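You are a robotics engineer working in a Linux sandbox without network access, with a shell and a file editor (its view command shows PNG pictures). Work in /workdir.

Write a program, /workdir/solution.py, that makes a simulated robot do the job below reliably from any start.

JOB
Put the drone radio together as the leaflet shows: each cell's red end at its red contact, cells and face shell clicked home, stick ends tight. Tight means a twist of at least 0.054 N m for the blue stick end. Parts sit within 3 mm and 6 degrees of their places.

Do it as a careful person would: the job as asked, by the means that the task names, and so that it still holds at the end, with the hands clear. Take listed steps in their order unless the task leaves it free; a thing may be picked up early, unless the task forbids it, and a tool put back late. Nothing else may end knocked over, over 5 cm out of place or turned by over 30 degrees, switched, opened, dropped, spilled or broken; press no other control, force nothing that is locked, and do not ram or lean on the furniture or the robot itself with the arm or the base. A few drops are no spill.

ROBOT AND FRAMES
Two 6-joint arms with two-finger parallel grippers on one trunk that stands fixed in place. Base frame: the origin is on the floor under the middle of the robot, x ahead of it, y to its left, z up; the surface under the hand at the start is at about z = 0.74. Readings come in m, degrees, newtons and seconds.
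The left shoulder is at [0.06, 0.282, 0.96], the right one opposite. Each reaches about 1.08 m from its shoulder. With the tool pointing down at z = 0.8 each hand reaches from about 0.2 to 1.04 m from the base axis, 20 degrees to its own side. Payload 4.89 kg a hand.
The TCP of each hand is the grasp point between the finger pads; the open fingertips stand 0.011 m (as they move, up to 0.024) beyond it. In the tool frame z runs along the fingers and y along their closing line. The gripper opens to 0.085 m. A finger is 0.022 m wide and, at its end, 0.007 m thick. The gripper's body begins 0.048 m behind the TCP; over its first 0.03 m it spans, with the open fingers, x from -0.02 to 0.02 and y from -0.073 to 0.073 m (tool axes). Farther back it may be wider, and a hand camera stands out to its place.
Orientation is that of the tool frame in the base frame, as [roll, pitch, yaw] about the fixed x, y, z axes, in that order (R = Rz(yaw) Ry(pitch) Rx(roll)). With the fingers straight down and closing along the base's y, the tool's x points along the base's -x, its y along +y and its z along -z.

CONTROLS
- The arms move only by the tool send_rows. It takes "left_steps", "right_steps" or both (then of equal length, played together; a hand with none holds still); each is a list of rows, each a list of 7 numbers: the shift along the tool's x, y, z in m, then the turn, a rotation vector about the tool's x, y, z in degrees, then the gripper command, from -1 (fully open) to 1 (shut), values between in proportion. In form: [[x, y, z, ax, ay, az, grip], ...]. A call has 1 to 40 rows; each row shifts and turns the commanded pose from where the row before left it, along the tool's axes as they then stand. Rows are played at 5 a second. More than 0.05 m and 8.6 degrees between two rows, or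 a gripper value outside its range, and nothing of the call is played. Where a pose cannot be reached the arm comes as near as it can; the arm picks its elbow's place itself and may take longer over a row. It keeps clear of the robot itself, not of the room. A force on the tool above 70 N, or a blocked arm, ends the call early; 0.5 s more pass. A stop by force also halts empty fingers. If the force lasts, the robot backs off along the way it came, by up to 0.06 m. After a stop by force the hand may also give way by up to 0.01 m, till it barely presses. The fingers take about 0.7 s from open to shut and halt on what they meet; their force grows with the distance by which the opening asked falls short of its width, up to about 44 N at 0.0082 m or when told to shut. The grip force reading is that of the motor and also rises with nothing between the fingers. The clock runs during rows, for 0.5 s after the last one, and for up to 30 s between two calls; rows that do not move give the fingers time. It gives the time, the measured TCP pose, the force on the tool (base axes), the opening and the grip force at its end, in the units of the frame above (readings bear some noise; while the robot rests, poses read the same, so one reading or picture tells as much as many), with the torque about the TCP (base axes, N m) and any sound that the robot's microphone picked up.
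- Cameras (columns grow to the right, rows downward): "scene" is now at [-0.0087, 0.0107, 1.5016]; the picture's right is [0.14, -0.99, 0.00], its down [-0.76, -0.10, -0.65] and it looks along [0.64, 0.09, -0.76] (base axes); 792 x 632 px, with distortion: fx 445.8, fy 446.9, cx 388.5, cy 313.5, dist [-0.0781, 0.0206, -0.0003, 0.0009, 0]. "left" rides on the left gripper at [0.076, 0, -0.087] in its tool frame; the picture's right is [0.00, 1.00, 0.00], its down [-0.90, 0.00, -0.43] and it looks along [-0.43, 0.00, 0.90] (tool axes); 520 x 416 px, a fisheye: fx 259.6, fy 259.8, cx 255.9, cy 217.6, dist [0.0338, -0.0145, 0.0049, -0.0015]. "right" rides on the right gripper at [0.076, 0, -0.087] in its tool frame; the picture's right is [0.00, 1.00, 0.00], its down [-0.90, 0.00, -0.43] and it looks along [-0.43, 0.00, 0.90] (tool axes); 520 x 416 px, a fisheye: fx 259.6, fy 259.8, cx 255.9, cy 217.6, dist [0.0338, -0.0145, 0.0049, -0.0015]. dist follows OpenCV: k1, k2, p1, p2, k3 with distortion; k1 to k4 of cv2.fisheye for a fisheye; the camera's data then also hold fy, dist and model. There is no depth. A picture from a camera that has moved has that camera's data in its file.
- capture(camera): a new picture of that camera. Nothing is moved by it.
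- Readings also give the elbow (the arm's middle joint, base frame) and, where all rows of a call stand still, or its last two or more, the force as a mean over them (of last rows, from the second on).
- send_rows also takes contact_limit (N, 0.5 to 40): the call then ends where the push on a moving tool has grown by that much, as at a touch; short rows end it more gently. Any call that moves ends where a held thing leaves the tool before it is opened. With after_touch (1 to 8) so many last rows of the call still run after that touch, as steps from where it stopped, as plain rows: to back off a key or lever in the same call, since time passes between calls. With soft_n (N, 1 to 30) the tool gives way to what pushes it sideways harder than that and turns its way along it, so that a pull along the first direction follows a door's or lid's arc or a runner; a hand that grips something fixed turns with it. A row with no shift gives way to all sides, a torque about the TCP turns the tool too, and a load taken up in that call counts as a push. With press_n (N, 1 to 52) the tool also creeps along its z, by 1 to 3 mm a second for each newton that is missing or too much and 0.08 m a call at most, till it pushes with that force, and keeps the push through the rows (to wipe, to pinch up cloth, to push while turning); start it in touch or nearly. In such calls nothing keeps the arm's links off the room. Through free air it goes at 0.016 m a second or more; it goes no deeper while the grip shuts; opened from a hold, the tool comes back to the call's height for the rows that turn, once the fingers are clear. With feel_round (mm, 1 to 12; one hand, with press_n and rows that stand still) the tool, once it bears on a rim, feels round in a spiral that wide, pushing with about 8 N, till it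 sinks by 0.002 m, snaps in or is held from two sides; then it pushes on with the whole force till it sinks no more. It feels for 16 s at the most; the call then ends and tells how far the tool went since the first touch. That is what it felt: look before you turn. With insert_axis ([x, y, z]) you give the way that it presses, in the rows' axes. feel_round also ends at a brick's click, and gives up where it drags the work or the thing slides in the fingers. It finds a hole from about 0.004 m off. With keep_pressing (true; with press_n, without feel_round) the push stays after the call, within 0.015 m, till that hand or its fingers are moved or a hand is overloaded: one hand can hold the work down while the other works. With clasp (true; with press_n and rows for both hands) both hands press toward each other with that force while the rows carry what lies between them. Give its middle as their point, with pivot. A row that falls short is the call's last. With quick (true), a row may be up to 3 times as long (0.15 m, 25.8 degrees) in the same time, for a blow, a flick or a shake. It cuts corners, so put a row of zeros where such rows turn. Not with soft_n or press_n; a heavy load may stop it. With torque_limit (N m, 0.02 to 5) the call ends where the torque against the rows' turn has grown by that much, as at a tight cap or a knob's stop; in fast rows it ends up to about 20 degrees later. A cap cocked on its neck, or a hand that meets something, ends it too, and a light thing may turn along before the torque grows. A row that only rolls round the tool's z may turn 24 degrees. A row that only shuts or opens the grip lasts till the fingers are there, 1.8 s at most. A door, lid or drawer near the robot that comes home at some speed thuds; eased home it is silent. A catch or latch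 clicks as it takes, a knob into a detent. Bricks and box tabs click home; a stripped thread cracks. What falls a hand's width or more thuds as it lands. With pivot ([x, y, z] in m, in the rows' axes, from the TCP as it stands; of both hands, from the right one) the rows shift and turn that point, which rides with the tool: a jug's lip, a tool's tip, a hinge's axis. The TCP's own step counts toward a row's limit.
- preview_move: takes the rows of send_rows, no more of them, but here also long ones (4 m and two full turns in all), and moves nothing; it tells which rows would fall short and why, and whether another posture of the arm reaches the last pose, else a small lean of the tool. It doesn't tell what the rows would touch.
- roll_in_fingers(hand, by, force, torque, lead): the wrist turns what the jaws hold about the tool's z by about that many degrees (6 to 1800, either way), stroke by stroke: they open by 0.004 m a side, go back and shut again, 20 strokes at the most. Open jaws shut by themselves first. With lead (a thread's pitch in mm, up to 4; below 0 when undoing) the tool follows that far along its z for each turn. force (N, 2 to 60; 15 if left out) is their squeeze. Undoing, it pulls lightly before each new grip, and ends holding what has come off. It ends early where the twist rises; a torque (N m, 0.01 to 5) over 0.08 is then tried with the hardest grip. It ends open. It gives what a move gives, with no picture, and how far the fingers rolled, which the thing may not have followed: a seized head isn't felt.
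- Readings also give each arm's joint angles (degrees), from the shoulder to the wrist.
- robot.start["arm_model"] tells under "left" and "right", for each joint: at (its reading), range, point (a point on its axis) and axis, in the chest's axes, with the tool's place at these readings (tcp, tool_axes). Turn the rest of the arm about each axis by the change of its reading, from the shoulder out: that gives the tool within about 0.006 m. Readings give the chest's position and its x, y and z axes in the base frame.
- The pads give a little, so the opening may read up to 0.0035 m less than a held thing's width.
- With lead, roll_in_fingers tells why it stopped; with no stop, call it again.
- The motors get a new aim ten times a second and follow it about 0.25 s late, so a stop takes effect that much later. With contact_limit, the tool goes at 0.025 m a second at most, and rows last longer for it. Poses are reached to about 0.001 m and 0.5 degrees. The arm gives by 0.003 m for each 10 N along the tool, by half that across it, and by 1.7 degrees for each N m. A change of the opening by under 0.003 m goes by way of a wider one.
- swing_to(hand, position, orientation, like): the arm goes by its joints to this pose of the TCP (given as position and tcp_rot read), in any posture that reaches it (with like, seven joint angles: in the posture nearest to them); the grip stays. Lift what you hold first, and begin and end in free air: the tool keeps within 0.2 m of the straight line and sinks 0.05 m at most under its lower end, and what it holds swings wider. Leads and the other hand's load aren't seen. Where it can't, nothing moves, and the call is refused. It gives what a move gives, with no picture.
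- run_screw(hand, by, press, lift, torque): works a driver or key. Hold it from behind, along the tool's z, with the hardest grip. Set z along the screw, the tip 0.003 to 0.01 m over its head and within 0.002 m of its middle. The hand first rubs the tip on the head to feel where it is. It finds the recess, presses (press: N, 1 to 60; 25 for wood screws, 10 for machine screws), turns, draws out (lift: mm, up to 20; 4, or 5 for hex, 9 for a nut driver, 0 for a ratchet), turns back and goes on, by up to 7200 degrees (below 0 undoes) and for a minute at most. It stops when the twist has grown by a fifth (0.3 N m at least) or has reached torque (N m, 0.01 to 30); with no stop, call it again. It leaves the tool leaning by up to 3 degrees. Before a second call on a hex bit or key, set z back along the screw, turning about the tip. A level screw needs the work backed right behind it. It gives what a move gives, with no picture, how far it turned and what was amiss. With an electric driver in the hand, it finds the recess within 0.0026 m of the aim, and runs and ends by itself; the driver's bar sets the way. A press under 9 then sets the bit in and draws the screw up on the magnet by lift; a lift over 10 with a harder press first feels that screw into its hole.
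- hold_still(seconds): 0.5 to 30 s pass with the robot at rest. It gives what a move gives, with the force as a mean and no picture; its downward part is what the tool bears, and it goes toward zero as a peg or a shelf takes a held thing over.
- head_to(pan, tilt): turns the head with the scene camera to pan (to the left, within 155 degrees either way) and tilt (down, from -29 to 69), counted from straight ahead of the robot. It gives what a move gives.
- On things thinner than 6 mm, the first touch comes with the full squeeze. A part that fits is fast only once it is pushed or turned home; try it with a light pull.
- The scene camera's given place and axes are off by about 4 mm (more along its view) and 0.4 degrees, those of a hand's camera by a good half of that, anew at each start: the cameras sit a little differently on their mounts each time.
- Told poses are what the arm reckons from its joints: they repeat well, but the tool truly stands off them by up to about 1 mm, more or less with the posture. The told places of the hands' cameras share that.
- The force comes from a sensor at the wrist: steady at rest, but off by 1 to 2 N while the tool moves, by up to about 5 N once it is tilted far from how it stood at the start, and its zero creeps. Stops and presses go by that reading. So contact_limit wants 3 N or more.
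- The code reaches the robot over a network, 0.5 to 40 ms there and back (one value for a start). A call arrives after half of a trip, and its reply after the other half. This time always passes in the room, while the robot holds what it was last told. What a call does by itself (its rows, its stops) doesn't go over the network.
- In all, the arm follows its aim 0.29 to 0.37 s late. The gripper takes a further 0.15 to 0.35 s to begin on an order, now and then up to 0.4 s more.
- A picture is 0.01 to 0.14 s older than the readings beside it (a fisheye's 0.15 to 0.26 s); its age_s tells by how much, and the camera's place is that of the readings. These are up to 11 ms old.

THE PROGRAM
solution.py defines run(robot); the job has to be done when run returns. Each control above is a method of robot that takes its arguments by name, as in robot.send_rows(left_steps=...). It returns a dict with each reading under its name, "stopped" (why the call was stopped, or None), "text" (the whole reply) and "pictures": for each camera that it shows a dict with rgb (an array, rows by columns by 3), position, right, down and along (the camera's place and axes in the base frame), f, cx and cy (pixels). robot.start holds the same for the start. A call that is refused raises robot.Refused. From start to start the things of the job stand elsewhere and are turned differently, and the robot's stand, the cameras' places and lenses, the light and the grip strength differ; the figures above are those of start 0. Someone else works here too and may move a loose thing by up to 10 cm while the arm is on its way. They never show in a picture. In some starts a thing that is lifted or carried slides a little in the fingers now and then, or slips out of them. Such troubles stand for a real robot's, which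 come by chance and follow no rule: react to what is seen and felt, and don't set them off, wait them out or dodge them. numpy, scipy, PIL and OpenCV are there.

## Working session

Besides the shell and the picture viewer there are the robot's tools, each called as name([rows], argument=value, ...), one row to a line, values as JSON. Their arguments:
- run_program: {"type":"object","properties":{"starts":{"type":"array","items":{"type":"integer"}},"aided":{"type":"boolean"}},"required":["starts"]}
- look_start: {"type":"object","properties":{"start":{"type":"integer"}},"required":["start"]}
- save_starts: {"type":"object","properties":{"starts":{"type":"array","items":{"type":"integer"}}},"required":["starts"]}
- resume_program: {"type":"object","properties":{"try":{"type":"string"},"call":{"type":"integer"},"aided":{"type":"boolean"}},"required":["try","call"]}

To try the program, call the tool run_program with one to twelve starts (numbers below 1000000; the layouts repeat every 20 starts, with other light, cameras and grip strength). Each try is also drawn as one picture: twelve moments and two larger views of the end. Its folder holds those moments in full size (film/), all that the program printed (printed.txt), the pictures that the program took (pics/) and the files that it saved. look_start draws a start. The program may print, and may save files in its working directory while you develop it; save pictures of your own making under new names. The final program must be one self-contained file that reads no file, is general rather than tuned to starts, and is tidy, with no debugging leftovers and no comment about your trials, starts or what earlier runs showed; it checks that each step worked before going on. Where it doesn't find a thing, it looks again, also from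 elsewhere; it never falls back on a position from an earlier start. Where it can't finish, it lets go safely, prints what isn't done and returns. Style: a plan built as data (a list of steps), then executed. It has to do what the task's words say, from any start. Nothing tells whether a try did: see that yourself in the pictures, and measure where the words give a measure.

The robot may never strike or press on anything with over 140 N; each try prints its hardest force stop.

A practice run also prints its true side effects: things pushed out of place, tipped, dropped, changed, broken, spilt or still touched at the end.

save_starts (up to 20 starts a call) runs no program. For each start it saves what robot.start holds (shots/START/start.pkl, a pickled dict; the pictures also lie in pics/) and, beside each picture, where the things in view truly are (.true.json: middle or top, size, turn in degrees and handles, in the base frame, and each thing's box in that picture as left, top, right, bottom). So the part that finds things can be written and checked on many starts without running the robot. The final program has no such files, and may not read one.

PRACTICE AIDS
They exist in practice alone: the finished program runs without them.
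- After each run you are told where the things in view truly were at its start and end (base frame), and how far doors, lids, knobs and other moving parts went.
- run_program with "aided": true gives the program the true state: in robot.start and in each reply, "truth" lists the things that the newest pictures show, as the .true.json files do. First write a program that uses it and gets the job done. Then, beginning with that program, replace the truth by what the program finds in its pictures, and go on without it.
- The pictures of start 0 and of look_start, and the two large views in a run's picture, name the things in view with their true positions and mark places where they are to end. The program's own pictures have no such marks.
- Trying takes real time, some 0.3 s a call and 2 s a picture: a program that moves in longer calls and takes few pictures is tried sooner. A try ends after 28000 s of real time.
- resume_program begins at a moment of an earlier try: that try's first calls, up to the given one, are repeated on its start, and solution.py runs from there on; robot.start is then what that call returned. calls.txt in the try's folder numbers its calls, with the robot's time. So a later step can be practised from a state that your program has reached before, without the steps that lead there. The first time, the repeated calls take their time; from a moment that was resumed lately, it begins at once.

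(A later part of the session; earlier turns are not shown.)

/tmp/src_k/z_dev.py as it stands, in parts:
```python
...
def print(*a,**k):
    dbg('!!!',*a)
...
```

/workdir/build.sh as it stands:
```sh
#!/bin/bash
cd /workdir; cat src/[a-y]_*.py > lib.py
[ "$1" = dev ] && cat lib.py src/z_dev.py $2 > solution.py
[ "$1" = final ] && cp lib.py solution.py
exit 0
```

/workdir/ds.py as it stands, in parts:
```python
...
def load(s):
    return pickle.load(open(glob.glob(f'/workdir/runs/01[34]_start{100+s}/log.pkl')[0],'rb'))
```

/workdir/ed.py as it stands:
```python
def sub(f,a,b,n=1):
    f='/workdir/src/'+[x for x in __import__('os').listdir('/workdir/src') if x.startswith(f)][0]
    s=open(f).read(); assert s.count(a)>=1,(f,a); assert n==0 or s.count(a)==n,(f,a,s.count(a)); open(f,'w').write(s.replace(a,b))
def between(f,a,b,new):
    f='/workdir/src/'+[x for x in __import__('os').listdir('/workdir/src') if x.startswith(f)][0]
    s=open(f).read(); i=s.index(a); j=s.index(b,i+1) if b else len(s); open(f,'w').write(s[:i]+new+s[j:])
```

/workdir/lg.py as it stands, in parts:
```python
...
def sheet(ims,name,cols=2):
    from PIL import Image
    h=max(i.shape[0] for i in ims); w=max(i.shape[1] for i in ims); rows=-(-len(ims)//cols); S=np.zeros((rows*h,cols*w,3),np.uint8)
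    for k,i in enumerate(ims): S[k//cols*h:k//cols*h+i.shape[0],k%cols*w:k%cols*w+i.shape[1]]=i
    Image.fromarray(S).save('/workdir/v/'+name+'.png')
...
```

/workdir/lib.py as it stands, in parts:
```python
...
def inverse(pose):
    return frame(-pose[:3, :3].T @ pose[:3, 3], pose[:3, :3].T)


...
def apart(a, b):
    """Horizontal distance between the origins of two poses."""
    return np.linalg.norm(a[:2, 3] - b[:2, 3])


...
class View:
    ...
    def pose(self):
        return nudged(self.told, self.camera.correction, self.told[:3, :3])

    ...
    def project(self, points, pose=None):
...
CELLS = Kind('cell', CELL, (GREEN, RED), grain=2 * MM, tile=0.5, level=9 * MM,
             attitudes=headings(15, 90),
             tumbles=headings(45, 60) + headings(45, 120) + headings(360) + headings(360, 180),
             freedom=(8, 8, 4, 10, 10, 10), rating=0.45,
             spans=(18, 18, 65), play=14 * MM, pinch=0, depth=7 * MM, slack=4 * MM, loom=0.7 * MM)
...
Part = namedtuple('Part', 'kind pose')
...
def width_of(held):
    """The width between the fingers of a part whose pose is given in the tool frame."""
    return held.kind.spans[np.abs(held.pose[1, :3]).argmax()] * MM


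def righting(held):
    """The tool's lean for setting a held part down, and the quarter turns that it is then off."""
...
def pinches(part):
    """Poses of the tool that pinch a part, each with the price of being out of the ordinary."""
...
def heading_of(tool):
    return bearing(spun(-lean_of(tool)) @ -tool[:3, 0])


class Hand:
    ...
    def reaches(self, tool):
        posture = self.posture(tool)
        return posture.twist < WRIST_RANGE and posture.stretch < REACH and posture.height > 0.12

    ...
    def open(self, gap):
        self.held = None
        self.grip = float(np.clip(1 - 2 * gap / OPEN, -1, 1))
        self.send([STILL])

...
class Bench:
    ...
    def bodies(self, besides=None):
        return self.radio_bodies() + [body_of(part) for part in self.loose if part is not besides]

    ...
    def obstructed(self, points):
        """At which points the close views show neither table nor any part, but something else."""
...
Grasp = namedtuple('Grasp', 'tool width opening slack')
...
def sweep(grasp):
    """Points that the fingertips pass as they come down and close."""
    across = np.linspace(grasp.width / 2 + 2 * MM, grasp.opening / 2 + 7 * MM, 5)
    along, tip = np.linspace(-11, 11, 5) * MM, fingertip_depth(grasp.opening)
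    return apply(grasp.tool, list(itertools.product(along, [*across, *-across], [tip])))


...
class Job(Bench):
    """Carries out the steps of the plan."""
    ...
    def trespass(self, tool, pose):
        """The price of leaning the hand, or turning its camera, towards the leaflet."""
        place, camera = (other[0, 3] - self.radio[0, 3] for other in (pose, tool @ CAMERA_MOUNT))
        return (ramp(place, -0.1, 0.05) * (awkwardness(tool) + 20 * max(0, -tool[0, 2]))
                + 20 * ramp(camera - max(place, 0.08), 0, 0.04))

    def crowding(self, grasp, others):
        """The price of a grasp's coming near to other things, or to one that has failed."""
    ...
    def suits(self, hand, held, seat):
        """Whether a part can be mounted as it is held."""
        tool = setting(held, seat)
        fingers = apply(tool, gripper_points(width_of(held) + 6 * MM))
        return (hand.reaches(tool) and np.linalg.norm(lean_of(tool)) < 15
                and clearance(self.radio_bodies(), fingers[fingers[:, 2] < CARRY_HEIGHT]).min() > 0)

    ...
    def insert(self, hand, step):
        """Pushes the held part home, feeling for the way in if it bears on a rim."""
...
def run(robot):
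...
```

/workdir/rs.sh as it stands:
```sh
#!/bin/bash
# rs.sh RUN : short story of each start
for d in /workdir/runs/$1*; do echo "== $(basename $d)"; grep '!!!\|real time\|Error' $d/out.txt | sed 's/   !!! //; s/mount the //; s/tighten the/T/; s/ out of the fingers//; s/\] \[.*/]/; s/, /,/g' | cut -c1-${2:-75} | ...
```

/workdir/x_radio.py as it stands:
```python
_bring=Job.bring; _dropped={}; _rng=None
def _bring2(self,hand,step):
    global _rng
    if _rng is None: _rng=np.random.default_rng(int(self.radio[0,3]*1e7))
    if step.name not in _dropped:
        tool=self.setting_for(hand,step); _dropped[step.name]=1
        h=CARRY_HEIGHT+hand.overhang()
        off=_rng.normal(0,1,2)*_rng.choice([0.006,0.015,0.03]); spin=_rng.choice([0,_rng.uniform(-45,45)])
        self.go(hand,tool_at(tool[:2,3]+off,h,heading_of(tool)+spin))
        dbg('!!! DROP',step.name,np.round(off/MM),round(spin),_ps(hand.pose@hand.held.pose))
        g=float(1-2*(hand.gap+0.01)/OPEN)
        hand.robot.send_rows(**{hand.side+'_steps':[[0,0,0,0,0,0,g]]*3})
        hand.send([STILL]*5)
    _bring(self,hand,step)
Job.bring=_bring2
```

View /workdir/v/a.png

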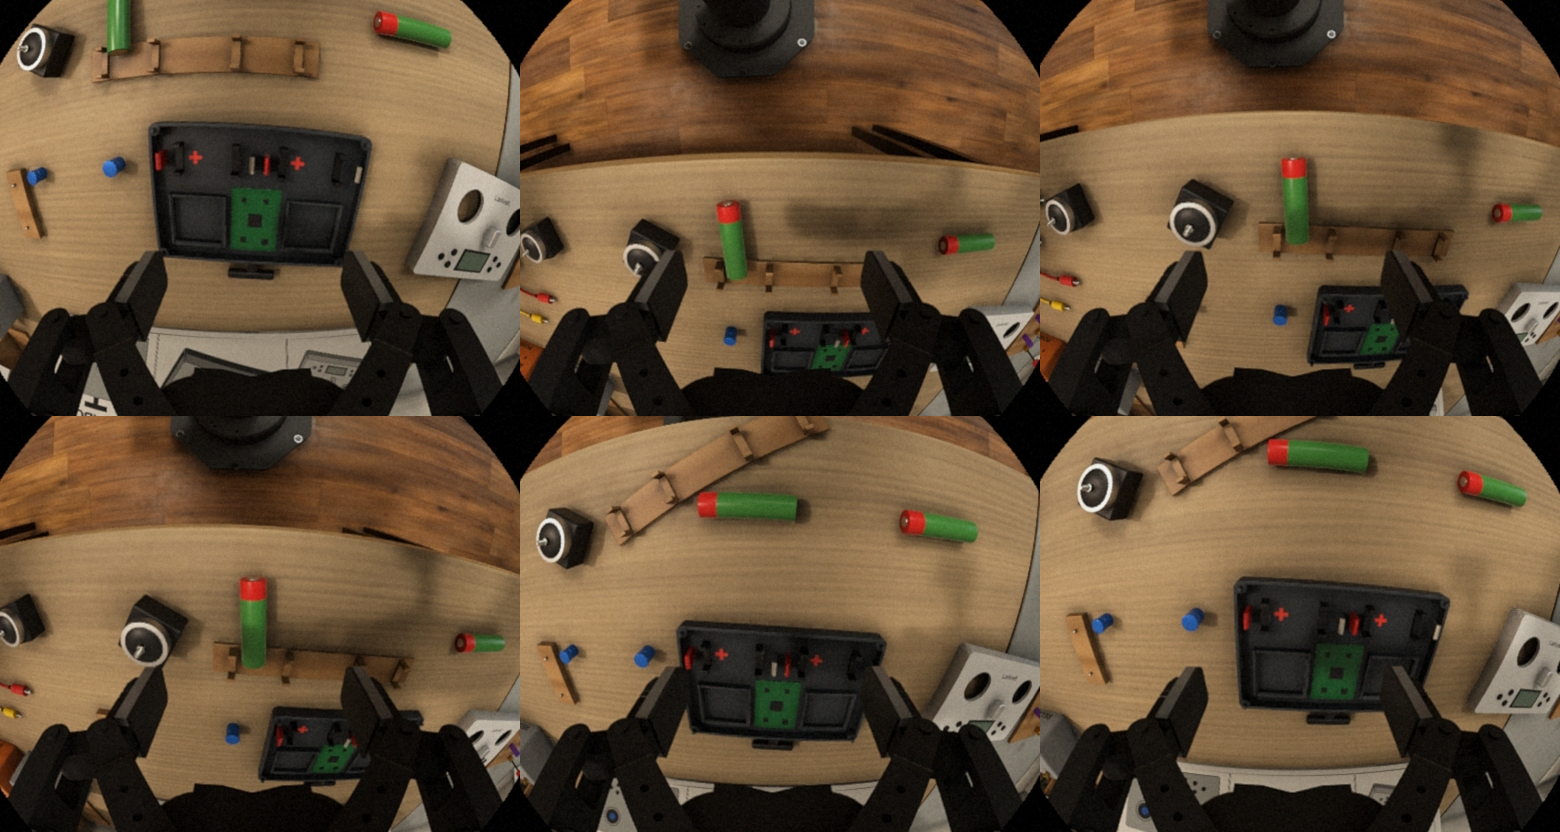

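```bash
cd /workdir; python - <<'E'
from ed import sub
sub('g_',"""        \"\"\"Poses of the tool at which the held part can be set down, best first.\"\"\"
        kind, in_tool = hand.held
        lean = righting(hand.held)[0]
""","""        \"\"\"Poses of the tool at which the held part can be set down, best first.

        One that will not yet be upright is laid crosswise, where the hand can get at both its ends.
        \"\"\"
        kind, in_tool = hand.held
        lean, quarters = righting(hand.held)
        bearings = (-120, -90, -60, 60, 90) if abs(lean) > 20 else (-90, -45, 0, 45, 90)
""")
sub('g_',"        for heading in (-120, -90, -60, 60, 90) if abs(lean) > 20 else (-90, -45, 0, 45, 90):\n","        for heading in (-90, 90) if quarters else bearings:\n")
E
./build.sh dev x_radio.py; python -c "import solution"; awk 'length>100' lib.py | wc -l; cat x_inject.py
```

```text
0
_bring=Job.bring; _dropped={}; _rng=None
DROP_KINDS=('cell','gimbal','face shell','stick end')
def _bring2(self,hand,step):
    global _rng
    if _rng is None: _rng=np.random.default_rng(int(self.radio[0,3]*1e7))
    if step.name not in _dropped and step.kind.name in DROP_KINDS:
        tool=self.setting_for(hand,step); _dropped[step.name]=1
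        h=self.carrying_height(hand,tool)+hand.overhang(); hand.move(at_height(hand.aim,h))
        f=_rng.uniform(0.05,1.0); a=hand.aim
        w0,w1=hand.winding(a),hand.winding(tool)
        hand.move(tool_at(a[:3,3]+f*(tool-a)[:3,3],h,w0+f*(w1-w0)))
        dbg('!!! DROP',step.name,round(f,2),_ps(hand.pose@hand.held.pose))
        g=float(1-2*(hand.gap+0.01)/OPEN)
        hand.robot.send_rows(**{hand.side+'_steps':[[0,0,0,0,0,0,g]]*3})
        hand.send([STILL]*5)
    _bring(self,hand,step)
Job.bring=_bring2
```

run_program(starts=[543,549,550,551,552,553,555,556,557,558], aided=true)

```text
start 543: the program ran to its end; ended at 892 s after 401 calls; force stops 0; side effects: none; picture: runs/043_start543/film.png
truly, at the start (base frame, m): radio back shell middle [0.701, 0.036, 0.751], turned -65.0 degrees; stick gimbal middle [0.557, -0.155, 0.762], turned -48.0 degrees; stick gimbal middle [0.863, -0.214, 0.762], turned 35.0 degrees; lithium cell middle [0.53, 0.243, 0.749], turned 16.0 degrees; lithium cell middle [0.509, -0.026, 0.751], turned -14.0 degrees; radio face shell middle [0.717, 0.283, 0.757], turned -73.0 degrees; blue stick end middle [0.669, -0.137, 0.749], turned 3.0 degrees; blue stick end middle [0.735, -0.121, 0.749], turned -105.0 degrees; cell rest middle [0.536, 0.019, 0.749], turned -86.0 degrees; green plug middle [0.51, -0.33, 0.746], turned 180.0 degrees; radio leaflet middle [0.937, 0.06, 0.873], turned -88.0 degrees; red plug middle [0.62, -0.322, 0.746], turned 180.0 degrees; blue plug middle [0.565, -0.367, 0.746], turned 180.0 degrees; peg block middle [0.67, -0.185, 0.747], turned -90.0 degrees; purple spacer middle [0.638, 0.461, 0.763], turned -90.0 degrees; purple spacer middle [0.688, 0.461, 0.763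], turned -90.0 degrees
truly, at the end (base frame, m): radio back shell middle [0.698, 0.037, 0.751], turned -67.0 degrees; stick gimbal middle [0.557, -0.155, 0.762], turned -48.0 degrees; stick gimbal middle [0.863, -0.214, 0.762], turned 35.0 degrees; lithium cell middle [0.53, 0.243, 0.749], turned 16.0 degrees; lithium cell middle [0.588, 0.168, 0.749], turned 179.0 degrees; radio face shell middle [0.717, 0.283, 0.757], turned -73.0 degrees; blue stick end middle [0.669, -0.137, 0.749], turned 3.0 degrees; blue stick end middle [0.735, -0.121, 0.749], turned -105.0 degrees; purple spacer middle [0.588, 0.461, 0.763], turned -90.0 degrees; brass thumb nut middle [0.588, 0.509, 0.753], turned -90.0 degrees; orange motor arm middle [0.583, 0.624, 0.757], turned -90.0 degrees; green plug middle [0.51, -0.33, 0.746], turned 180.0 degrees; blue plug middle [0.565, -0.367, 0.746], turned 180.0 degrees; purple spacer middle [0.638, 0.461, 0.763], turned -90.0 degrees; brass thumb nut middle [0.638, 0.509, 0.753], turned -90.0 degrees

start 549: the program ran to its end; ended at 1309 s after 536 calls; force stops 0; side effects: none; picture: runs/043_start549/film.png
truly, at the start (base frame, m): radio back shell middle [0.617, 0.132, 0.751], turned -101.0 degrees; stick gimbal middle [0.623, -0.135, 0.762], turned -160.0 degrees; stick gimbal middle [0.721, -0.018, 0.762], turned 99.0 degrees; lithium cell middle [0.449, 0.224, 0.751], turned 41.0 degrees; lithium cell middle [0.467, 0.0, 0.749], turned -151.0 degrees; radio face shell middle [0.601, 0.396, 0.757], turned 123.0 degrees; blue stick end middle [0.629, 0.005, 0.749], turned 174.0 degrees; blue stick end middle [0.668, -0.075, 0.749], turned 21.0 degrees; yellow plug middle [0.625, -0.23, 0.746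], turned -180.0 degrees; red plug middle [0.57, -0.172, 0.746], turned -180.0 degrees; blue plug middle [0.515, -0.217, 0.746], turned -180.0 degrees; wiring chart middle [0.94, -0.4, 0.923], turned -90.0 degrees; purple spacer middle [0.688, 0.611, 0.763], turned -90.0 degrees; purple spacer middle [0.638, 0.611, 0.763], turned -90.0 degrees; green plug middle [0.46, -0.18, 0.746], turned -180.0 degrees; purple spacer middle [0.588, 0.611, 0.763], turned -90.0 degrees
truly, at the end (base frame, m): radio back shell middle [0.618, 0.13, 0.751], turned -101.0 degrees; stick gimbal middle [0.62, 0.08, 0.766], turned -102.0 degrees; stick gimbal middle [0.639, 0.174, 0.766], turned 77.0 degrees; radio face shell middle [0.608, 0.132, 0.771], turned -102.0 degrees; blue stick end middle [0.62, 0.08, 0.79], turned 157.0 degrees; blue stick end middle [0.639, 0.174, 0.79], turned 29.0 degrees; purple spacer middle [0.538, 0.611, 0.763], turned -90.0 degrees; brass thumb nut middle [0.538, 0.659, 0.753], turned -90.0 degrees; purple spacer middle [0.588, 0.611, 0.763], turned -90.0 degrees; brass thumb nut middle [0.588, 0.659, 0.753], turned -90.0 degrees; purple spacer middle [0.638, 0.611, 0.763], turned -90.0 degrees; orange motor arm middle [0.533, 0.774, 0.757], turned -90.0 degrees

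start 550: the program ran to its end; ended at 1263 s after 524 calls; force stops 0; side effects: none; picture: runs/043_start550/film.png
truly, at the start (base frame, m): radio back shell middle [0.667, 0.069, 0.751], turned -90.0 degrees; stick gimbal middle [0.676, -0.079, 0.762], turned -18.0 degrees; stick gimbal middle [0.429, 0.095, 0.762], turned -23.0 degrees; lithium cell middle [0.543, 0.074, 0.752], turned 18.0 degrees; lithium cell middle [0.441, -0.007, 0.749], turned -75.0 degrees; radio face shell middle [0.532, 0.279, 0.757], turned -151.0 degrees; blue stick end middle [0.51, -0.124, 0.749], turned 41.0 degrees; blue stick end middle [0.664, -0.239, 0.749], turned 149.0 degrees; peg block middle [0.62, -0.135, 0.747], turned -90.0 degrees; red plug middle [0.57, -0.272, 0.746], turned -180.0 degrees; yellow plug middle [0.625, -0.33, 0.746], turned -180.0 degrees; blue plug middle [0.515, -0.317, 0.746], turned -180.0 degrees; green plug middle [0.46, -0.28, 0.746], turned -180.0 degrees; cell rest middle [0.51, 0.019, 0.749], turned -99.0 degrees; radio leaflet middle [0.91, -0.003, 0.873], turned -91.0 degrees; purple spacer middle [0.638, 0.511, 0.763], turned -90.0 degrees
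truly, at the end (base frame, m): radio back shell middle [0.669, 0.068, 0.751], turned -89.0 degrees; stick gimbal middle [0.679, 0.116, 0.766], turned 0.0 degrees; stick gimbal middle [0.681, 0.02, 0.766], turned 0.0 degrees; radio face shell middle [0.658, 0.068, 0.771], turned -89.0 degrees; blue stick end middle [0.681, 0.02, 0.79], turned 48.0 degrees; blue stick end middle [0.679, 0.116, 0.79], turned -147.0 degrees; purple spacer middle [0.538, 0.511, 0.763], turned -90.0 degrees; brass thumb nut middle [0.538, 0.559, 0.753], turned -90.0 degrees; purple spacer middle [0.588, 0.511, 0.763], turned -90.0 degrees; orange motor arm middle [0.533, 0.674, 0.757], turned -90.0 degrees; brass thumb nut middle [0.588, 0.559, 0.753], turned -90.0 degrees; blue plug middle [0.515, -0.317, 0.746], turned -180.0 degrees; green plug middle [0.46, -0.28, 0.746], turned -180.0 degrees; purple spacer middle [0.638, 0.511, 0.763], turned -90.0 degrees; silver motor arm middle [0.598, 0.674, 0.757], turned -90.0 degrees; brass thumb nut middle [0.638, 0.559, 0.753], turned -90.0 degrees

start 551: the program ran to its end; ended at 796 s after 360 calls; force stops 0; side effects: none; picture: runs/043_start551/film.png
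truly, at the start (base frame, m): radio back shell middle [0.722, 0.121, 0.751], turned 8.0 degrees; stick gimbal middle [0.57, -0.138, 0.762], turned -85.0 degrees; stick gimbal middle [0.694, -0.16, 0.762], turned -153.0 degrees; lithium cell middle [0.536, 0.292, 0.749], turned -71.0 degrees; lithium cell middle [0.583, 0.181, 0.749], turned 86.0 degrees; radio face shell middle [0.71, 0.364, 0.757], turned 115.0 degrees; blue stick end middle [0.723, -0.007, 0.749], turned -154.0 degrees; blue stick end middle [0.792, -0.027, 0.749], turned -88.0 degrees; purple spacer middle [0.588, 0.561, 0.763], turned -90.0 degrees; purple spacer middle [0.638, 0.561, 0.763], turned -90.0 degrees; green plug middle [0.51, -0.23, 0.746], turned 180.0 degrees; purple spacer middle [0.688, 0.561, 0.763], turned -90.0 degrees; cell rest middle [0.535, 0.13, 0.749], turned -90.0 degrees; red plug middle [0.62, -0.222, 0.746], turned 180.0 degrees; blue plug middle [0.565, -0.267, 0.746], turned 180.0 degrees; peg block middle [0.67, -0.085, 0.747], turned -90.0 degrees
truly, at the end (base frame, m): radio back shell middle [0.722, 0.121, 0.751], turned 8.0 degrees; stick gimbal middle [0.57, -0.138, 0.762], turned -85.0 degrees; stick gimbal middle [0.694, -0.16, 0.762], turned -153.0 degrees; lithium cell middle [0.536, 0.292, 0.749], turned -71.0 degrees; lithium cell middle [0.54, -0.05, 0.749], turned 180.0 degrees; radio face shell middle [0.71, 0.364, 0.757], turned 115.0 degrees; blue stick end middle [0.723, -0.007, 0.749], turned -154.0 degrees; blue stick end middle [0.792, -0.027, 0.749], turned -88.0 degrees; purple spacer middle [0.588, 0.561, 0.763], turned -90.0 degrees; brass thumb nut middle [0.588, 0.609, 0.753], turned -90.0 degrees; purple spacer middle [0.638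, 0.561, 0.763], turned -90.0 degrees; orange motor arm middle [0.583, 0.724, 0.757], turned -90.0 degrees; brass thumb nut middle [0.638, 0.609, 0.753], turned -90.0 degrees

start 552: the program ran to its end; ended at 1279 s after 510 calls; force stops 0; side effects: none; picture: runs/043_start552/film.png
truly, at the start (base frame, m): radio back shell middle [0.688, 0.125, 0.751], turned 72.0 degrees; stick gimbal middle [0.519, -0.011, 0.762], turned 122.0 degrees; stick gimbal middle [0.771, -0.072, 0.762], turned -138.0 degrees; lithium cell middle [0.553, 0.364, 0.749], turned -139.0 degrees; lithium cell middle [0.541, 0.115, 0.757], turned -89.0 degrees; radio face shell middle [0.707, 0.434, 0.757], turned 42.0 degrees; blue stick end middle [0.587, -0.046, 0.749], turned 122.0 degrees; blue stick end middle [0.729, -0.011, 0.749], turned -78.0 degrees; yellow plug middle [0.675, -0.23, 0.746], turned 180.0 degrees; red plug middle [0.62, -0.172, 0.746], turned 180.0 degrees; blue plug middle [0.565, -0.217, 0.746], turned 180.0 degrees; green plug middle [0.51, -0.18, 0.746], turned 180.0 degrees; peg block middle [0.67, -0.035, 0.747], turned -90.0 degrees; cell rest middle [0.539, 0.167, 0.749], turned -89.0 degrees; purple spacer middle [0.588, 0.611, 0.763], turned -90.0 degrees; purple spacer middle [0.638, 0.611, 0.763], turned -90.0 degrees
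truly, at the end (base frame, m): radio back shell middle [0.691, 0.125, 0.751], turned 71.0 degrees; stick gimbal middle [0.695, 0.175, 0.766], turned -20.0 degrees; stick gimbal middle [0.664, 0.084, 0.766], turned 160.0 degrees; radio face shell middle [0.701, 0.122, 0.771], turned 71.0 degrees; blue stick end middle [0.664, 0.084, 0.79], turned -97.0 degrees; blue stick end middle [0.695, 0.175, 0.79], turned -102.0 degrees; purple spacer middle [0.588, 0.611, 0.763], turned -90.0 degrees; brass thumb nut middle [0.588, 0.659, 0.753], turned -90.0 degrees; purple spacer middle [0.638, 0.611, 0.763], turned -90.0 degrees

start 553: the program ran to its end; ended at 1332 s after 567 calls; force stops 0; side effects: none; picture: runs/043_start553/film.png
truly, at the start (base frame, m): radio back shell middle [0.67, 0.183, 0.751], turned -80.0 degrees; stick gimbal middle [0.51, -0.017, 0.762], turned 2.0 degrees; stick gimbal middle [0.667, 0.025, 0.762], turned 47.0 degrees; lithium cell middle [0.502, 0.202, 0.751], turned -14.0 degrees; lithium cell middle [0.519, 0.063, 0.749], turned 178.0 degrees; radio face shell middle [0.652, 0.36, 0.757], turned -3.0 degrees; blue stick end middle [0.623, -0.122, 0.749], turned -74.0 degrees; blue stick end middle [0.779, 0.029, 0.749], turned -69.0 degrees; green plug middle [0.51, -0.18, 0.746], turned 180.0 degrees; blue plug middle [0.565, -0.217, 0.746], turned 180.0 degrees; red plug middle [0.62, -0.172, 0.746], turned 180.0 degrees; yellow plug middle [0.675, -0.23, 0.746], turned 180.0 degrees; peg block middle [0.67, -0.035, 0.747], turned -90.0 degrees; purple spacer middle [0.688, 0.611, 0.763], turned -90.0 degrees; purple spacer middle [0.638, 0.611, 0.763], turned -90.0 degrees; purple spacer middle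 [0.738, 0.611, 0.763], turned -90.0 degrees
truly, at the end (base frame, m): radio back shell middle [0.67, 0.18, 0.751], turned -82.0 degrees; stick gimbal middle [0.688, 0.134, 0.766], turned 7.0 degrees; stick gimbal middle [0.674, 0.229, 0.766], turned 97.0 degrees; radio face shell middle [0.659, 0.179, 0.771], turned -82.0 degrees; blue stick end middle [0.674, 0.229, 0.79], turned 17.0 degrees; blue stick end middle [0.688, 0.134, 0.79], turned -86.0 degrees; purple spacer middle [0.588, 0.611, 0.763], turned -90.0 degrees; brass thumb nut middle [0.588, 0.659, 0.753], turned -90.0 degrees; purple spacer middle [0.638, 0.611, 0.763], turned -90.0 degrees

start 555: the program ran to its end; ended at 1352 s after 588 calls; force stops 0; side effects: none; picture: runs/043_start555/film.png
truly, at the start (base frame, m): radio back shell middle [0.578, 0.048, 0.751], turned -96.0 degrees; stick gimbal middle [0.451, -0.117, 0.762], turned -179.0 degrees; stick gimbal middle [0.472, -0.193, 0.762], turned -151.0 degrees; lithium cell middle [0.417, 0.111, 0.751], turned -137.0 degrees; lithium cell middle [0.385, -0.011, 0.749], turned -132.0 degrees; radio face shell middle [0.547, 0.318, 0.757], turned -59.0 degrees; blue stick end middle [0.537, -0.125, 0.749], turned -45.0 degrees; blue stick end middle [0.642, -0.081, 0.759], turned -37.0 degrees; wiring chart middle [0.89, -0.5, 0.923], turned -90.0 degrees; yellow plug middle [0.575, -0.33, 0.746], turned 180.0 degrees; cell rest middle [0.45, 0.079, 0.749], turned -88.0 degrees; red plug middle [0.52, -0.272, 0.746], turned 180.0 degrees; blue plug middle [0.465, -0.317, 0.746], turned 180.0 degrees; radio leaflet middle [0.828, 0.138, 0.873], turned -93.0 degrees; peg block middle [0.663, -0.097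, 0.747], turned -104.0 degrees; green plug middle [0.41, -0.28, 0.746], turned 180.0 degrees
truly, at the end (base frame, m): radio back shell middle [0.548, 0.047, 0.751], turned -103.0 degrees; stick gimbal middle [0.57, 0.091, 0.766], turned 76.0 degrees; stick gimbal middle [0.549, -0.002, 0.766], turned 166.0 degrees; radio face shell middle [0.538, 0.049, 0.771], turned -103.0 degrees; blue stick end middle [0.549, -0.002, 0.79], turned -42.0 degrees; blue stick end middle [0.57, 0.091, 0.79], turned -29.0 degrees; purple spacer middle [0.488, 0.511, 0.763], turned -90.0 degrees; brass thumb nut middle [0.488, 0.559, 0.753], turned -90.0 degrees; purple spacer middle [0.538, 0.511, 0.763], turned -90.0 degrees; brass thumb nut middle [0.538, 0.559, 0.753], turned -90.0 degrees; orange motor arm middle [0.483, 0.674, 0.757], turned -90.0 degrees; purple spacer middle [0.588, 0.511, 0.763], turned -90.0 degrees; brass thumb nut middle [0.588, 0.559, 0.753], turned -90.0 degrees; silver motor arm middle [0.548, 0.674, 0.757], turned -90.0 degrees; blue plug middle [0.465, -0.317, 0.746], turned 180.0 degrees; peg board middle [0.588, 0.535, 0.747], turned -90.0 degrees

start 556: the program ran to its end; ended at 1344 s after 549 calls; force stops 0; side effects: none; picture: runs/043_start556/film.png
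truly, at the start (base frame, m): radio back shell middle [0.674, 0.152, 0.751], turned 104.0 degrees; stick gimbal middle [0.464, -0.047, 0.762], turned -87.0 degrees; stick gimbal middle [0.65, -0.004, 0.762], turned -152.0 degrees; lithium cell middle [0.464, 0.16, 0.752], turned -180.0 degrees; lithium cell middle [0.55, -0.003, 0.749], turned -73.0 degrees; radio face shell middle [0.642, 0.399, 0.757], turned -65.0 degrees; blue stick end middle [0.689, -0.181, 0.749], turned 162.0 degrees; blue stick end middle [0.727, -0.048, 0.749], turned -63.0 degrees; red plug middle [0.57, -0.222, 0.746], turned 180.0 degrees; peg block middle [0.62, -0.085, 0.747], turned -90.0 degrees; green plug middle [0.46, -0.23, 0.746], turned 180.0 degrees; blue plug middle [0.515, -0.267, 0.746], turned 180.0 degrees; yellow plug middle [0.625, -0.28, 0.746], turned 180.0 degrees; purple spacer middle [0.638, 0.561, 0.763], turned -90.0 degrees; purple spacer middle [0.688, 0.561, 0.763], turned -90.0 degrees; purple spacer middle [0.588, 0.561, 0.763], turned -90.0 degrees
truly, at the end (base frame, m): radio back shell middle [0.676, 0.155, 0.751], turned 102.0 degrees; stick gimbal middle [0.675, 0.105, 0.766], turned 11.0 degrees; stick gimbal middle [0.655, 0.199, 0.766], turned -169.0 degrees; radio face shell middle [0.686, 0.157, 0.771], turned 102.0 degrees; blue stick end middle [0.675, 0.105, 0.79], turned -156.0 degrees; blue stick end middle [0.655, 0.199, 0.79], turned -68.0 degrees; purple spacer middle [0.538, 0.561, 0.763], turned -90.0 degrees; brass thumb nut middle [0.538, 0.609, 0.753], turned -90.0 degrees; purple spacer middle [0.588, 0.561, 0.763], turned -90.0 degrees; brass thumb nut middle [0.588, 0.609, 0.753], turned -90.0 degrees; orange motor arm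 middle [0.533, 0.724, 0.757], turned -90.0 degrees; purple spacer middle [0.638, 0.561, 0.763], turned -90.0 degrees; brass thumb nut middle [0.638, 0.609, 0.753], turned -90.0 degrees; peg board middle [0.638, 0.585, 0.747], turned -90.0 degrees; silver motor arm middle [0.598, 0.724, 0.757], turned -90.0 degrees

start 557: the program ran to its end; ended at 1211 s after 501 calls; force stops 0; side effects: none; picture: runs/043_start557/film.png
truly, at the start (base frame, m): radio back shell middle [0.63, 0.142, 0.751], turned -135.0 degrees; stick gimbal middle [0.746, -0.109, 0.762], turned 50.0 degrees; stick gimbal middle [0.526, -0.14, 0.762], turned 113.0 degrees; lithium cell middle [0.46, 0.281, 0.749], turned -129.0 degrees; lithium cell middle [0.472, 0.059, 0.757], turned -85.0 degrees; radio face shell middle [0.615, 0.341, 0.757], turned 4.0 degrees; blue stick end middle [0.607, -0.006, 0.749], turned 125.0 degrees; blue stick end middle [0.703, -0.018, 0.749], turned 143.0 degrees; peg block middle [0.62, -0.085, 0.747], turned -90.0 degrees; red plug middle [0.57, -0.222, 0.746], turned -180.0 degrees; yellow plug middle [0.625, -0.28, 0.746], turned -180.0 degrees; blue plug middle [0.515, -0.267, 0.746], turned -180.0 degrees; purple spacer middle [0.688, 0.561, 0.763], turned -90.0 degrees; purple spacer middle [0.638, 0.561, 0.763], turned -90.0 degrees; green plug middle [0.46, -0.23, 0.746], turned -180.0 degrees; purple spacer middle [0.588, 0.561, 0.763], turned -90.0 degrees
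truly, at the end (base frame, m): radio back shell middle [0.629, 0.143, 0.751], turned -135.0 degrees; stick gimbal middle [0.671, 0.169, 0.766], turned 43.0 degrees; stick gimbal middle [0.602, 0.101, 0.766], turned 44.0 degrees; radio face shell middle [0.621, 0.151, 0.771], turned -135.0 degrees; blue stick end middle [0.602, 0.101, 0.79], turned 133.0 degrees; blue stick end middle [0.671, 0.169, 0.79], turned -111.0 degrees; purple spacer middle [0.538, 0.561, 0.763], turned -90.0 degrees; brass thumb nut middle [0.538, 0.609, 0.753], turned -90.0 degrees; purple spacer middle [0.588, 0.561, 0.763], turned -90.0 degrees; brass thumb nut middle [0.588, 0.609, 0.753], turned -90.0 degrees; orange motor arm middle [0.533, 0.724, 0.757], turned -90.0 degrees; purple spacer middle [0.638, 0.561, 0.763], turned -90.0 degrees; brass thumb nut middle [0.638, 0.609, 0.753], turned -90.0 degrees; peg board middle [0.638, 0.585, 0.747], turned -90.0 degrees; silver motor arm middle [0.598, 0.724, 0.757], turned -90.0 degrees

start 558: the program ran to its end; ended at 311 s after 156 calls; force stops 0; side effects: none; picture: runs/043_start558/film.png
truly, at the start (base frame, m): radio back shell middle [0.751, 0.069, 0.751], turned -91.0 degrees; stick gimbal middle [0.597, -0.121, 0.762], turned -118.0 degrees; stick gimbal middle [0.828, -0.1, 0.762], turned 6.0 degrees; lithium cell middle [0.578, 0.207, 0.749], turned 163.0 degrees; lithium cell middle [0.616, -0.016, 0.749], turned 109.0 degrees; radio face shell middle [0.684, 0.281, 0.757], turned -8.0 degrees; blue stick end middle [0.665, -0.089, 0.749], turned -134.0 degrees; blue stick end middle [0.728, -0.184, 0.749], turned 19.0 degrees; green plug middle [0.56, -0.28, 0.746], turned 180.0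 degrees; blue plug middle [0.615, -0.317, 0.746], turned 180.0 degrees; red plug middle [0.67, -0.272, 0.746], turned 180.0 degrees; peg block middle [0.72, -0.135, 0.747], turned -90.0 degrees; purple spacer middle [0.688, 0.511, 0.763], turned -90.0 degrees; purple spacer middle [0.738, 0.511, 0.763], turned -90.0 degrees; purple spacer middle [0.638, 0.511, 0.763], turned -90.0 degrees; purple spacer middle [0.788, 0.511, 0.763], turned -90.0 degrees
truly, at the end (base frame, m): radio back shell middle [0.751, 0.07, 0.751], turned -91.0 degrees; stick gimbal middle [0.597, -0.121, 0.762], turned -118.0 degrees; stick gimbal middle [0.779, 0.123, 0.774], turned 43.0 degrees; lithium cell middle [0.711, 0.11, 0.757], turned -91.0 degrees; lithium cell middle [0.709, 0.031, 0.757], turned -91.0 degrees; radio face shell middle [0.684, 0.281, 0.757], turned -8.0 degrees; blue stick end middle [0.665, -0.089, 0.749], turned -134.0 degrees; blue stick end middle [0.728, -0.184, 0.749], turned 19.0 degrees; radio leaflet middle [1.017, 0.128, 0.873], turned -93.0 degrees; cell rest middle [0.552, 0.051, 0.749], turned -82.0 degrees; peg block middle [0.72, -0.135, 0.747], turned -90.0 degrees; purple spacer middle [0.638, 0.511, 0.763], turned -90.0 degrees; brass thumb nut middle [0.638, 0.559, 0.753], turned -90.0 degrees
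```

```bash
cd /workdir; ./rs.sh 043_start543 110; ./rs.sh 043_start551 110; ./rs.sh 043_start558 110; for s in 543 551; do echo; grep -n 'open<shut<pick\|grasp \[\|!!!\|set_down' runs/043_start$s/out.txt | cut -c1-170 | sed -n 1,26p; done; tail -30 runs/043_start558/out.txt | cut -c1-200
```

```text
== 043_start543
DROP right cell [-7. -4.] -9 [673.9,-21.5,814.4]|right cell: the cell slipped|right cell: the fingers missed the cell|18 right cell: the cell has to be taken afresh|Not done: right cell,mount the left cell,mount the right gimbal,mount the left gimbal,mount the face shell,mou|real time 887 cpu 114|
== 043_start551
right cell: the cell slipped|6 right cell: the cell has to be taken afresh|right cell: the cell has been moved|5 right cell: the cell has to be taken afresh|right cell: the cell slipped|3 right cell: the cell has to be taken afresh|right cell: the cell slipped|2 right cell: the cell has to be taken afresh|Not done: right cell,mount the left cell,mount the right gimbal,mount the left gimbal,mount the face shell,mou|real time 769 cpu 101|
== 043_start558
DROP right cell [-2. -1.] 0 [706.4,29.6,814.4]|right cell: the cell slipped|DROP left cell [  9. -19.] 0 [720.1,92.8,813.7]|left cell: the cell slipped|DROP left gimbal [32. 10.] 42 [795.5,127.8,804.8]|left gimbal: the gimbal slipped|19 left gimbal: the right arm was stopped: out of reach|The hands could not be drawn clear: the right arm was stopped: out of reach|Not done: right gimbal,mount the left gimbal,mount the face shell,mount the right stick end,T right stick end,|real time 353 cpu 54|

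50:   grasp [509.3, -25.5, 766.6] [-166.5, 5.1, 178.8] h-13 [18.  32.   3.3]
58:#35 t91 open<shut<pick [1] l p[508.8,-25.7,767.1] r[-179.9,5.3,166.4] F[-0.29,-0.06,0.32] Tz0.01 g17.7/36 
60:   !!! DROP right cell [-7. -4.] -9 [673.9, -21.5, 814.4] [0.29, -0.957, -0.0]
63:   !!! mount the right cell: the cell slipped out of the fingers
83:   grasp [666.9, -34.8, 779.4] [144.9, -12.8, 171.1] h34 [18. 32.  4.]
91:#55 t134 open<shut<pick [1] l p[667.3,-34.8,779.8] r[179.9,-15.4,-145.7] F[-1.24,-0.3,1.46] Tz0.04 g22.9/36 
92:   !!! mount the right cell: the fingers missed the cell
112:   grasp [670.4, -27.8, 772.3] [-129.0, -11.7, 170.7] h-52 [65. 70.  2.]
120:#72 t165 open<shut<pick [1] l p[670.9,-27.9,773.7] r[-165.4,0.2,127.9] F[-0.16,-0.11,2.31] Tz0.02 g64.7/35 
121:   !!! mount the right cell: the cell has to be taken afresh
123:#74 t174 feel<set_down<free_hands [19,4] l p[588.3,156.1,763.4] r[179.9,0.1,89.8] F[-0.2,-0.8,0.2] Tz0.02 g64.7/35 stopped in row 15 (left hand): TOUCH
143:   grasp [589.3, 157.5, 759.1] [-90.4, -0.3, 180.0] h-90 [65.  79.   1.9]
151:#91 t206 open<shut<pick [1] l p[589.1,156.1,759.0] r[-179.9,-0.1,90.2] F[-0.4,-0.02,0.22] Tz0.0 g64.7/36 
152:   !!! mount the right cell: the cell has to be taken afresh
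154:#93 t213 feel<set_down<free_hands [19,4] l p[588.5,167.2,759.1] r[180.0,-0.1,89.7] F[-0.2,0.0,0.7] Tz0.0 g64.7/36 stopped in row 16 (left hand): TOUCH
174:   grasp [588.6, 168.9, 759.8] [90.1, -1.4, -180.0] h90 [65.  79.   3.6]
182:#110 t244 open<shut<pick [1] l p[588.8,168.7,760.0] r[178.5,0.5,-89.7] F[-0.4,0.17,0.66] Tz-0.02 g65.3/35 
183:   !!! mount the right cell: the cell has to be taken afresh
185:#112 t257 feel<set_down<free_hands [19,4] l p[588.2,168.1,760.8] r[-179.8,0.0,89.9] F[0.1,0.3,0.5] Tz0.01 g65.3/35 stopped in row 15 (left hand): TOUCH
205:   grasp [588.1, 168.2, 759.5] [90.2, -0.9, -180.0] h90 [65.  79.   3.5]
213:#129 t288 open<shut<pick [1] l p[587.9,168.2,760.1] r[178.9,0.2,-89.4] F[-0.45,0.65,1.93] Tz0.01 g65.3/36 
214:   !!! mount the right cell: the cell has to be taken afresh
216:#131 t295 feel<set_down<free_hands [19,4] l p[587.8,168.3,760.7] r[179.9,0.3,-89.9] F[0.0,-0.1,1.3] Tz-0.01 g65.3/35 stopped in row 15 (left hand): TOUCH
236:   grasp [587.1, 168.1, 759.1] [-90.1, 0.3, -180.0] h-90 [65.  79.   3.2]
244:#148 t326 open<shut<pick [1] l p[587.0,168.2,759.2] r[179.8,-0.1,90.2] F[0.09,0.3,1.05] Tz0.0 g64.7/36 
245:   !!! mount the right cell: the cell has to be taken afresh

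50:   grasp [583.2, 180.6, 765.7] [94.0, 0.0, -179.6] h86 [18.  32.   3.4]
58:#35 t92 open<shut<pick [1] l p[582.9,181.1,765.9] r[-179.8,0.4,-94.3] F[-0.03,0.69,-0.03] Tz0.01 g18.0/21 
60:   !!! mount the right cell: the cell slipped out of the fingers
87:   grasp [561.7, 186.1, 760.7] [-178.3, 0.1, -177.3] h-2 [65.  79.   3.1]
95:#57 t129 open<shut<pick [1] l p[562.0,186.1,760.4] r[177.6,0.0,178.7] F[0.19,0.02,0.06] Tz0.01 g65.2/21 
96:   !!! mount the right cell: the cell has to be taken afresh
98:#59 t139 feel<set_down<free_hands [19,4] l p[575.7,-12.0,761.7] r[180.0,0.2,90.0] F[-0.3,-0.2,1.3] Tz0.01 g65.2/20 stopped in row 15 (left hand): TOUCH
118:   grasp [575.8, -8.4, 761.1] [91.0, -3.2, -179.9] h89 [65.  79.   3.5]
126:#76 t170 open<shut<pick [1] l p[576.3,-9.3,761.2] r[176.9,-0.3,-89.1] F[0.03,0.23,0.55] Tz0.01 g65.6/20 
127:   !!! mount the right cell: the cell has to be taken afresh
129:#78 t182 feel<set_down<free_hands [19,4] l p[576.5,-12.5,762.7] r[179.9,0.2,90.0] F[0.2,0.1,0.6] Tz0.02 g65.6/20 stopped in row 13 (left hand): TOUCH
149:   grasp [576.4, -13.5, 760.6] [90.7, -1.4, -180.0] h89 [65. 79.  4.]
157:#95 t214 open<shut<pick [1] l p[577.2,-14.4,760.6] r[178.2,-0.1,-90.0] F[0.36,-0.1,0.37] Tz0.02 g65.2/20 
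158:   !!! mount the right cell: the cell has to be taken afresh
160:#97 t225 feel<set_down<free_hands [19,4] l p[576.8,-12.1,761.8] r[-179.7,-0.2,89.8] F[0.2,0.3,0.7] Tz0.02 g65.2/21 stopped in row 14 (left hand): TOUCH
180:   grasp [576.8, -13.0, 761.0] [91.0, -3.0, -179.9] h89 [65.  79.   3.3]
188:#114 t257 open<shut<pick [1] l p[577.4,-13.7,761.3] r[177.1,0.0,-89.2] F[-0.43,0.3,2.05] Tz0.0 g65.6/21 
189:   !!! mount the right cell: the cell has to be taken afresh
191:#116 t269 feel<set_down<free_hands [19,4] l p[576.8,-11.9,763.0] r[179.9,-0.1,90.2] F[-0.3,0.0,0.7] Tz0.01 g65.6/21 stopped in row 13 (left hand): TOUCH
211:   grasp [577.0, -12.3, 759.5] [90.5, -0.9, -180.0] h89 [65.  79.   3.9]
219:#133 t302 open<shut<pick [1] l p[577.2,-12.7,759.1] r[178.9,0.2,-90.2] F[-0.3,0.16,0.28] Tz0.01 g65.2/21 
220:   !!! mount the right cell: the cell has to be taken afresh
222:#135 t314 feel<set_down<free_hands [19,4] l p[576.4,-12.1,759.6] r[-179.8,0.0,90.3] F[-0.8,0.0,0.5] Tz0.01 g65.2/21 stopped in row 14 (left hand): TOUCH
242:   grasp [575.7, -12.6, 760.3] [90.2, -1.5, -180.0] h90 [65. 79.  4.]
250:#152 t344 open<shut<pick [1] l p[576.4,-12.7,760.9] r[178.5,0.0,-89.3] F[-0.59,0.33,1.66] Tz0.03 g65.2/20 
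251:   !!! mount the right cell: the cell has to be taken afresh
#143 t298 move<let_go<free_hands [6] r p[782.1,118.0,963.8] r[-180.0,2.4,-139.3] F[0.2,0.1,0.0] Tz-0.03 g8.1/0 right hand out of reach,approached as far as the arm can: row 2 (row 2: joint 3 at its en
   !!! mount the left gimbal: the right arm was stopped: out of reach
#144 t299 move<let_go<free_hands [5] r p[780.5,117.0,973.3] r[-179.8,2.7,-139.3] F[0.4,0.2,0.2] Tz-0.01 g8.1/0 right hand out of reach,approached as far as the arm can: row 1 (row 1: joint 3 at its en
   !!! mount the left gimbal: the right arm was stopped: out of reach
#145 t300 move<let_go<free_hands [5] r p[779.5,115.9,983.1] r[-179.7,3.0,-139.3] F[0.2,0.0,0.2] Tz-0.03 g8.1/0 right hand out of reach,approached as far as the arm can: row 1 (row 1: joint 3 at its en
   !!! mount the left gimbal: the right arm was stopped: out of reach
#146 t301 move<let_go<free_hands [6] r p[776.8,114.4,997.5] r[-179.5,3.3,-139.3] F[0.5,0.2,0.0] Tz-0.03 g8.1/0 right hand out of reach,approached as far as the arm can: row 2 (row 2: joint 3 at its en
   !!! mount the left gimbal: the right arm was stopped: out of reach
#147 t302 move<let_go<free_hands [6] r p[774.2,112.0,1011.3] r[-179.9,3.7,-139.3] F[-0.1,0.5,0.1] Tz-0.03 g8.1/0 right hand out of reach,approached as far as the arm can: row 2 (row 2: joint 3 at its 
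   !!! mount the left gimbal: the right arm was stopped: out of reach
#148 t303 move<let_go<free_hands [6] r p[772.7,111.4,1018.9] r[-179.6,4.0,-139.3] F[0.5,0.0,0.1] Tz-0.02 g8.1/0 right hand out of reach,approached as far as the arm can: row 1 (row 1: joint 3 at its e
   !!! mount the left gimbal: the right arm was stopped: out of reach
#149 t304 move<let_go<free_hands [6] r p[771.0,109.9,1027.0] r[-179.6,4.1,-139.3] F[0.7,0.3,-0.4] Tz-0.02 g8.1/0 right hand out of reach,approached as far as the arm can: row 1 (row 1: joint 3 at its 
   !!! mount the left gimbal: the right arm was stopped: out of reach
#150 t305 move<let_go<free_hands [5] r p[769.2,108.6,1035.6] r[-179.4,4.4,-139.3] F[0.4,0.2,-0.1] Tz-0.02 g8.1/0 right hand out of reach,approached as far as the arm can: row 1 (row 1: joint 3 at its 
   !!! mount the left gimbal: the right arm was stopped: out of reach
#151 t306 move<let_go<free_hands [6] r p[767.9,107.8,1043.9] r[-179.4,4.7,-139.3] F[0.3,0.4,0.1] Tz-0.03 g8.1/0 right hand out of reach,approached as far as the arm can: row 1 (row 1: joint 3 at its e
   !!! mount the left gimbal: the right arm was stopped: out of reach
#152 t307 move<let_go<free_hands [5] r p[765.4,106.3,1053.2] r[-179.6,5.0,-139.3] F[0.3,0.1,0.0] Tz-0.02 g8.1/0 right hand out of reach,approached as far as the arm can: row 1 (row 1: joint 3 at its e
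   !!! mount the left gimbal: the right arm was stopped: out of reach
#153 t308 move<let_go<free_hands [5] r p[763.7,105.2,1062.5] r[-179.4,5.3,-139.3] F[-0.1,0.3,0.5] Tz-0.04 g8.1/0 right hand out of reach,approached as far as the arm can: row 1 (row 1: joint 3 at its 
   !!! mount the left gimbal: the right arm was stopped: out of reach
#154 t309 move<let_go<free_hands [6] r p[761.7,103.6,1069.4] r[-179.3,5.5,-139.2] F[0.5,0.5,0.4] Tz-0.04 g8.1/0 right hand out of reach,approached as far as the arm can: row 1 (row 1: joint 3 at its e
   !!! mount the left gimbal: the right arm was stopped: out of reach
#155 t310 move<let_go<free_hands [6] r p[760.5,102.2,1076.5] r[-179.3,5.7,-139.2] F[0.1,-0.1,0.4] Tz-0.02 g8.1/0 right hand out of reach,approached as far as the arm can: row 1 (row 1: joint 3 at its 
   !!! mount the left gimbal: the right arm was stopped: out of reach
#156 t311 move<let_go<free_hands [6] r p[758.5,101.0,1083.0] r[-179.3,5.9,-139.2] F[0.3,0.0,0.5] Tz-0.04 g8.1/0 right hand out of reach,approached as far as the arm can: row 1 (row 1: joint 3 at its e
   !!! The hands could not be drawn clear: the right arm was stopped: out of reach
   !!! Not done: mount the right gimbal, mount the left gimbal, mount the face shell, mount the right stick end, tighten the right stick end, mount the left stick end, tighten the left stick end
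   real time 353 cpu 54
```

```bash
cd /workdir; cat > replay.py <<'E'
import pickle,glob,cv2,numpy as np,lib
class Done(BaseException): pass
class Replay:
    class Refused(Exception): pass
    def __init__(s,n,upto=10**9):
        s.start,s.L=pickle.load(open(glob.glob(f'/workdir/runs/{n}*')[-1]+'/log.pkl','rb')); s.i=0; s.upto=upto
    def __getattr__(s,name):
        def f(**k):
            if s.i>=min(s.upto,len(s.L)): raise Done
            n,_,r=s.L[s.i]; s.i+=1
            if n!=name: print('diverged at',s.i,n,name); raise Done
            r=dict(r)
            if 'pictures' in r: r['pictures']={c:{**p,'rgb':cv2.imdecode(np.frombuffer(p['rgb'],np.uint8),1)} for c,p in r['pictures'].items()}
            return r
        return f
def states(n,upto):
    """(call, job, hand, part, seat) copies at every choose_grasp"""
    import copy
    out=[]; R=Replay(n,upto); cg=lib.Job.choose_grasp
    def hook(self,hand,part,seat):
        j=copy.copy(self); j.blocked=list(self.blocked); j.loose=list(self.loose); out.append((R.i,j,hand,part,seat)); return cg(self,hand,part,seat)
    lib.Job.choose_grasp=hook
    try: lib.run(R)
    except Done: pass
    lib.Job.choose_grasp=cg
    return out
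E
cat > /tmp/rp1.py <<'E'
import sys; sys.path.insert(0,'/workdir')
from replay import *
from lib import *
from lg import sheet
ims=[]
for n,upto in (('043_start551',92),('043_start543',106)):
  S=states(n,upto)
  for i,j,hand,part,seat in S[-2:]:
    print(n,i,'attempt',j.attempt,np.round(part.pose[:3,3]*1e3),np.round(part.pose[:3,2],2))
    others=[b for b in j.bodies(besides=part) if apart(b.pose,part.pose)<0.3]
    for price,tool in sorted(pinches(part),key=lambda p:p[0])[:3]+[p for p in sorted(pinches(part),key=lambda p:p[0]) if width_of(Part(CELLS,inverse(p[1])@part.pose))>0.05][:1]:
        held=Part(CELLS,inverse(tool)@part.pose); w=width_of(held); g=Grasp(tool,w,w+0.014,0)
        print('  h%.0f w%.0f price %.1f tres %.1f reach %s suits %s crowd %.1f obs %.2f'%(heading_of(tool),w*1e3,price,j.trespass(tool,part.pose),hand.reaches(tool),j.suits(hand,held,seat),j.crowding(g,others),j.obstructed(sweep(g)).mean()))
    price,tool=sorted(pinches(part),key=lambda p:p[0])[0]; g=Grasp(tool,0.018,0.032,0); pts=sweep(g); ob=j.obstructed(pts)
  for v in j.close_views:
    im=np.ascontiguousarray(cv2.resize(v.image.astype(np.uint8) if v.image.max()>2 else (v.image*255).astype(np.uint8),None,fx=4,fy=4))
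    uv=v.project(pts)*4+1.5
    for p,o in zip(uv,ob): cv2.circle(im,tuple(int(x) for x in p),2,(255,0,255) if o else (0,255,255),-1)
    c=uv.mean(0).astype(int); ims.append(im[max(0,c[1]-230):c[1]+230,max(0,c[0]-230):c[0]+230])
sheet(ims,'a',2)
E
time python /tmp/rp1.py
```

```text
mount the right cell: the cell slipped out of the fingers
mount the right cell: the cell has to be taken afresh
mount the right cell: the cell has to be taken afresh
043_start551 70 attempt 2 [575.  -8. 750.] [ 1.   -0.02 -0.06]
  h-1 w18 price 1.0 tres 0.0 reach True suits True crowd 12.6 obs 0.10
  h179 w18 price 1.0 tres 0.0 reach True suits True crowd 12.6 obs 0.10
  h-1 w18 price 3.0 tres 0.0 reach True suits True crowd 12.6 obs 0.10
  h-91 w65 price 3.6 tres 0.0 reach True suits False crowd 0.0 obs 0.00
043_start551 89 attempt 3 [576. -13. 750.] [-1.    0.01  0.02]
  h179 w18 price 1.0 tres 0.0 reach True suits True crowd 19.0 obs 0.10
  h-1 w18 price 1.0 tres 0.0 reach True suits True crowd 19.0 obs 0.10
  h179 w18 price 3.0 tres 0.0 reach True suits True crowd 19.0 obs 0.10
  h89 w65 price 3.6 tres 0.0 reach True suits False crowd 0.0 obs 0.00
mount the right cell: the left arm fell short
mount the right cell: the left arm fell short
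mount the right cell: the cell slipped out of the fingers
mount the right cell: the left arm fell short
mount the right cell: the left arm fell short
mount the right cell: the left arm fell short
diverged at 43 capture send_rows
043_start543 29 attempt 0 [511. -26. 749.] [ 0.97 -0.23  0.09]
  h-13 w18 price 1.0 tres 0.0 reach True suits True crowd 0.0 obs 0.18
  h167 w18 price 1.0 tres 0.0 reach True suits True crowd 0.0 obs 0.18
  h-13 w18 price 3.0 tres 0.0 reach True suits True crowd 0.0 obs 0.14
  h-103 w65 price 3.6 tres 0.0 reach True suits False crowd 0.0 obs 0.10
real	1m23.610s
user	1m25.790s
sys	0m2.865s
```

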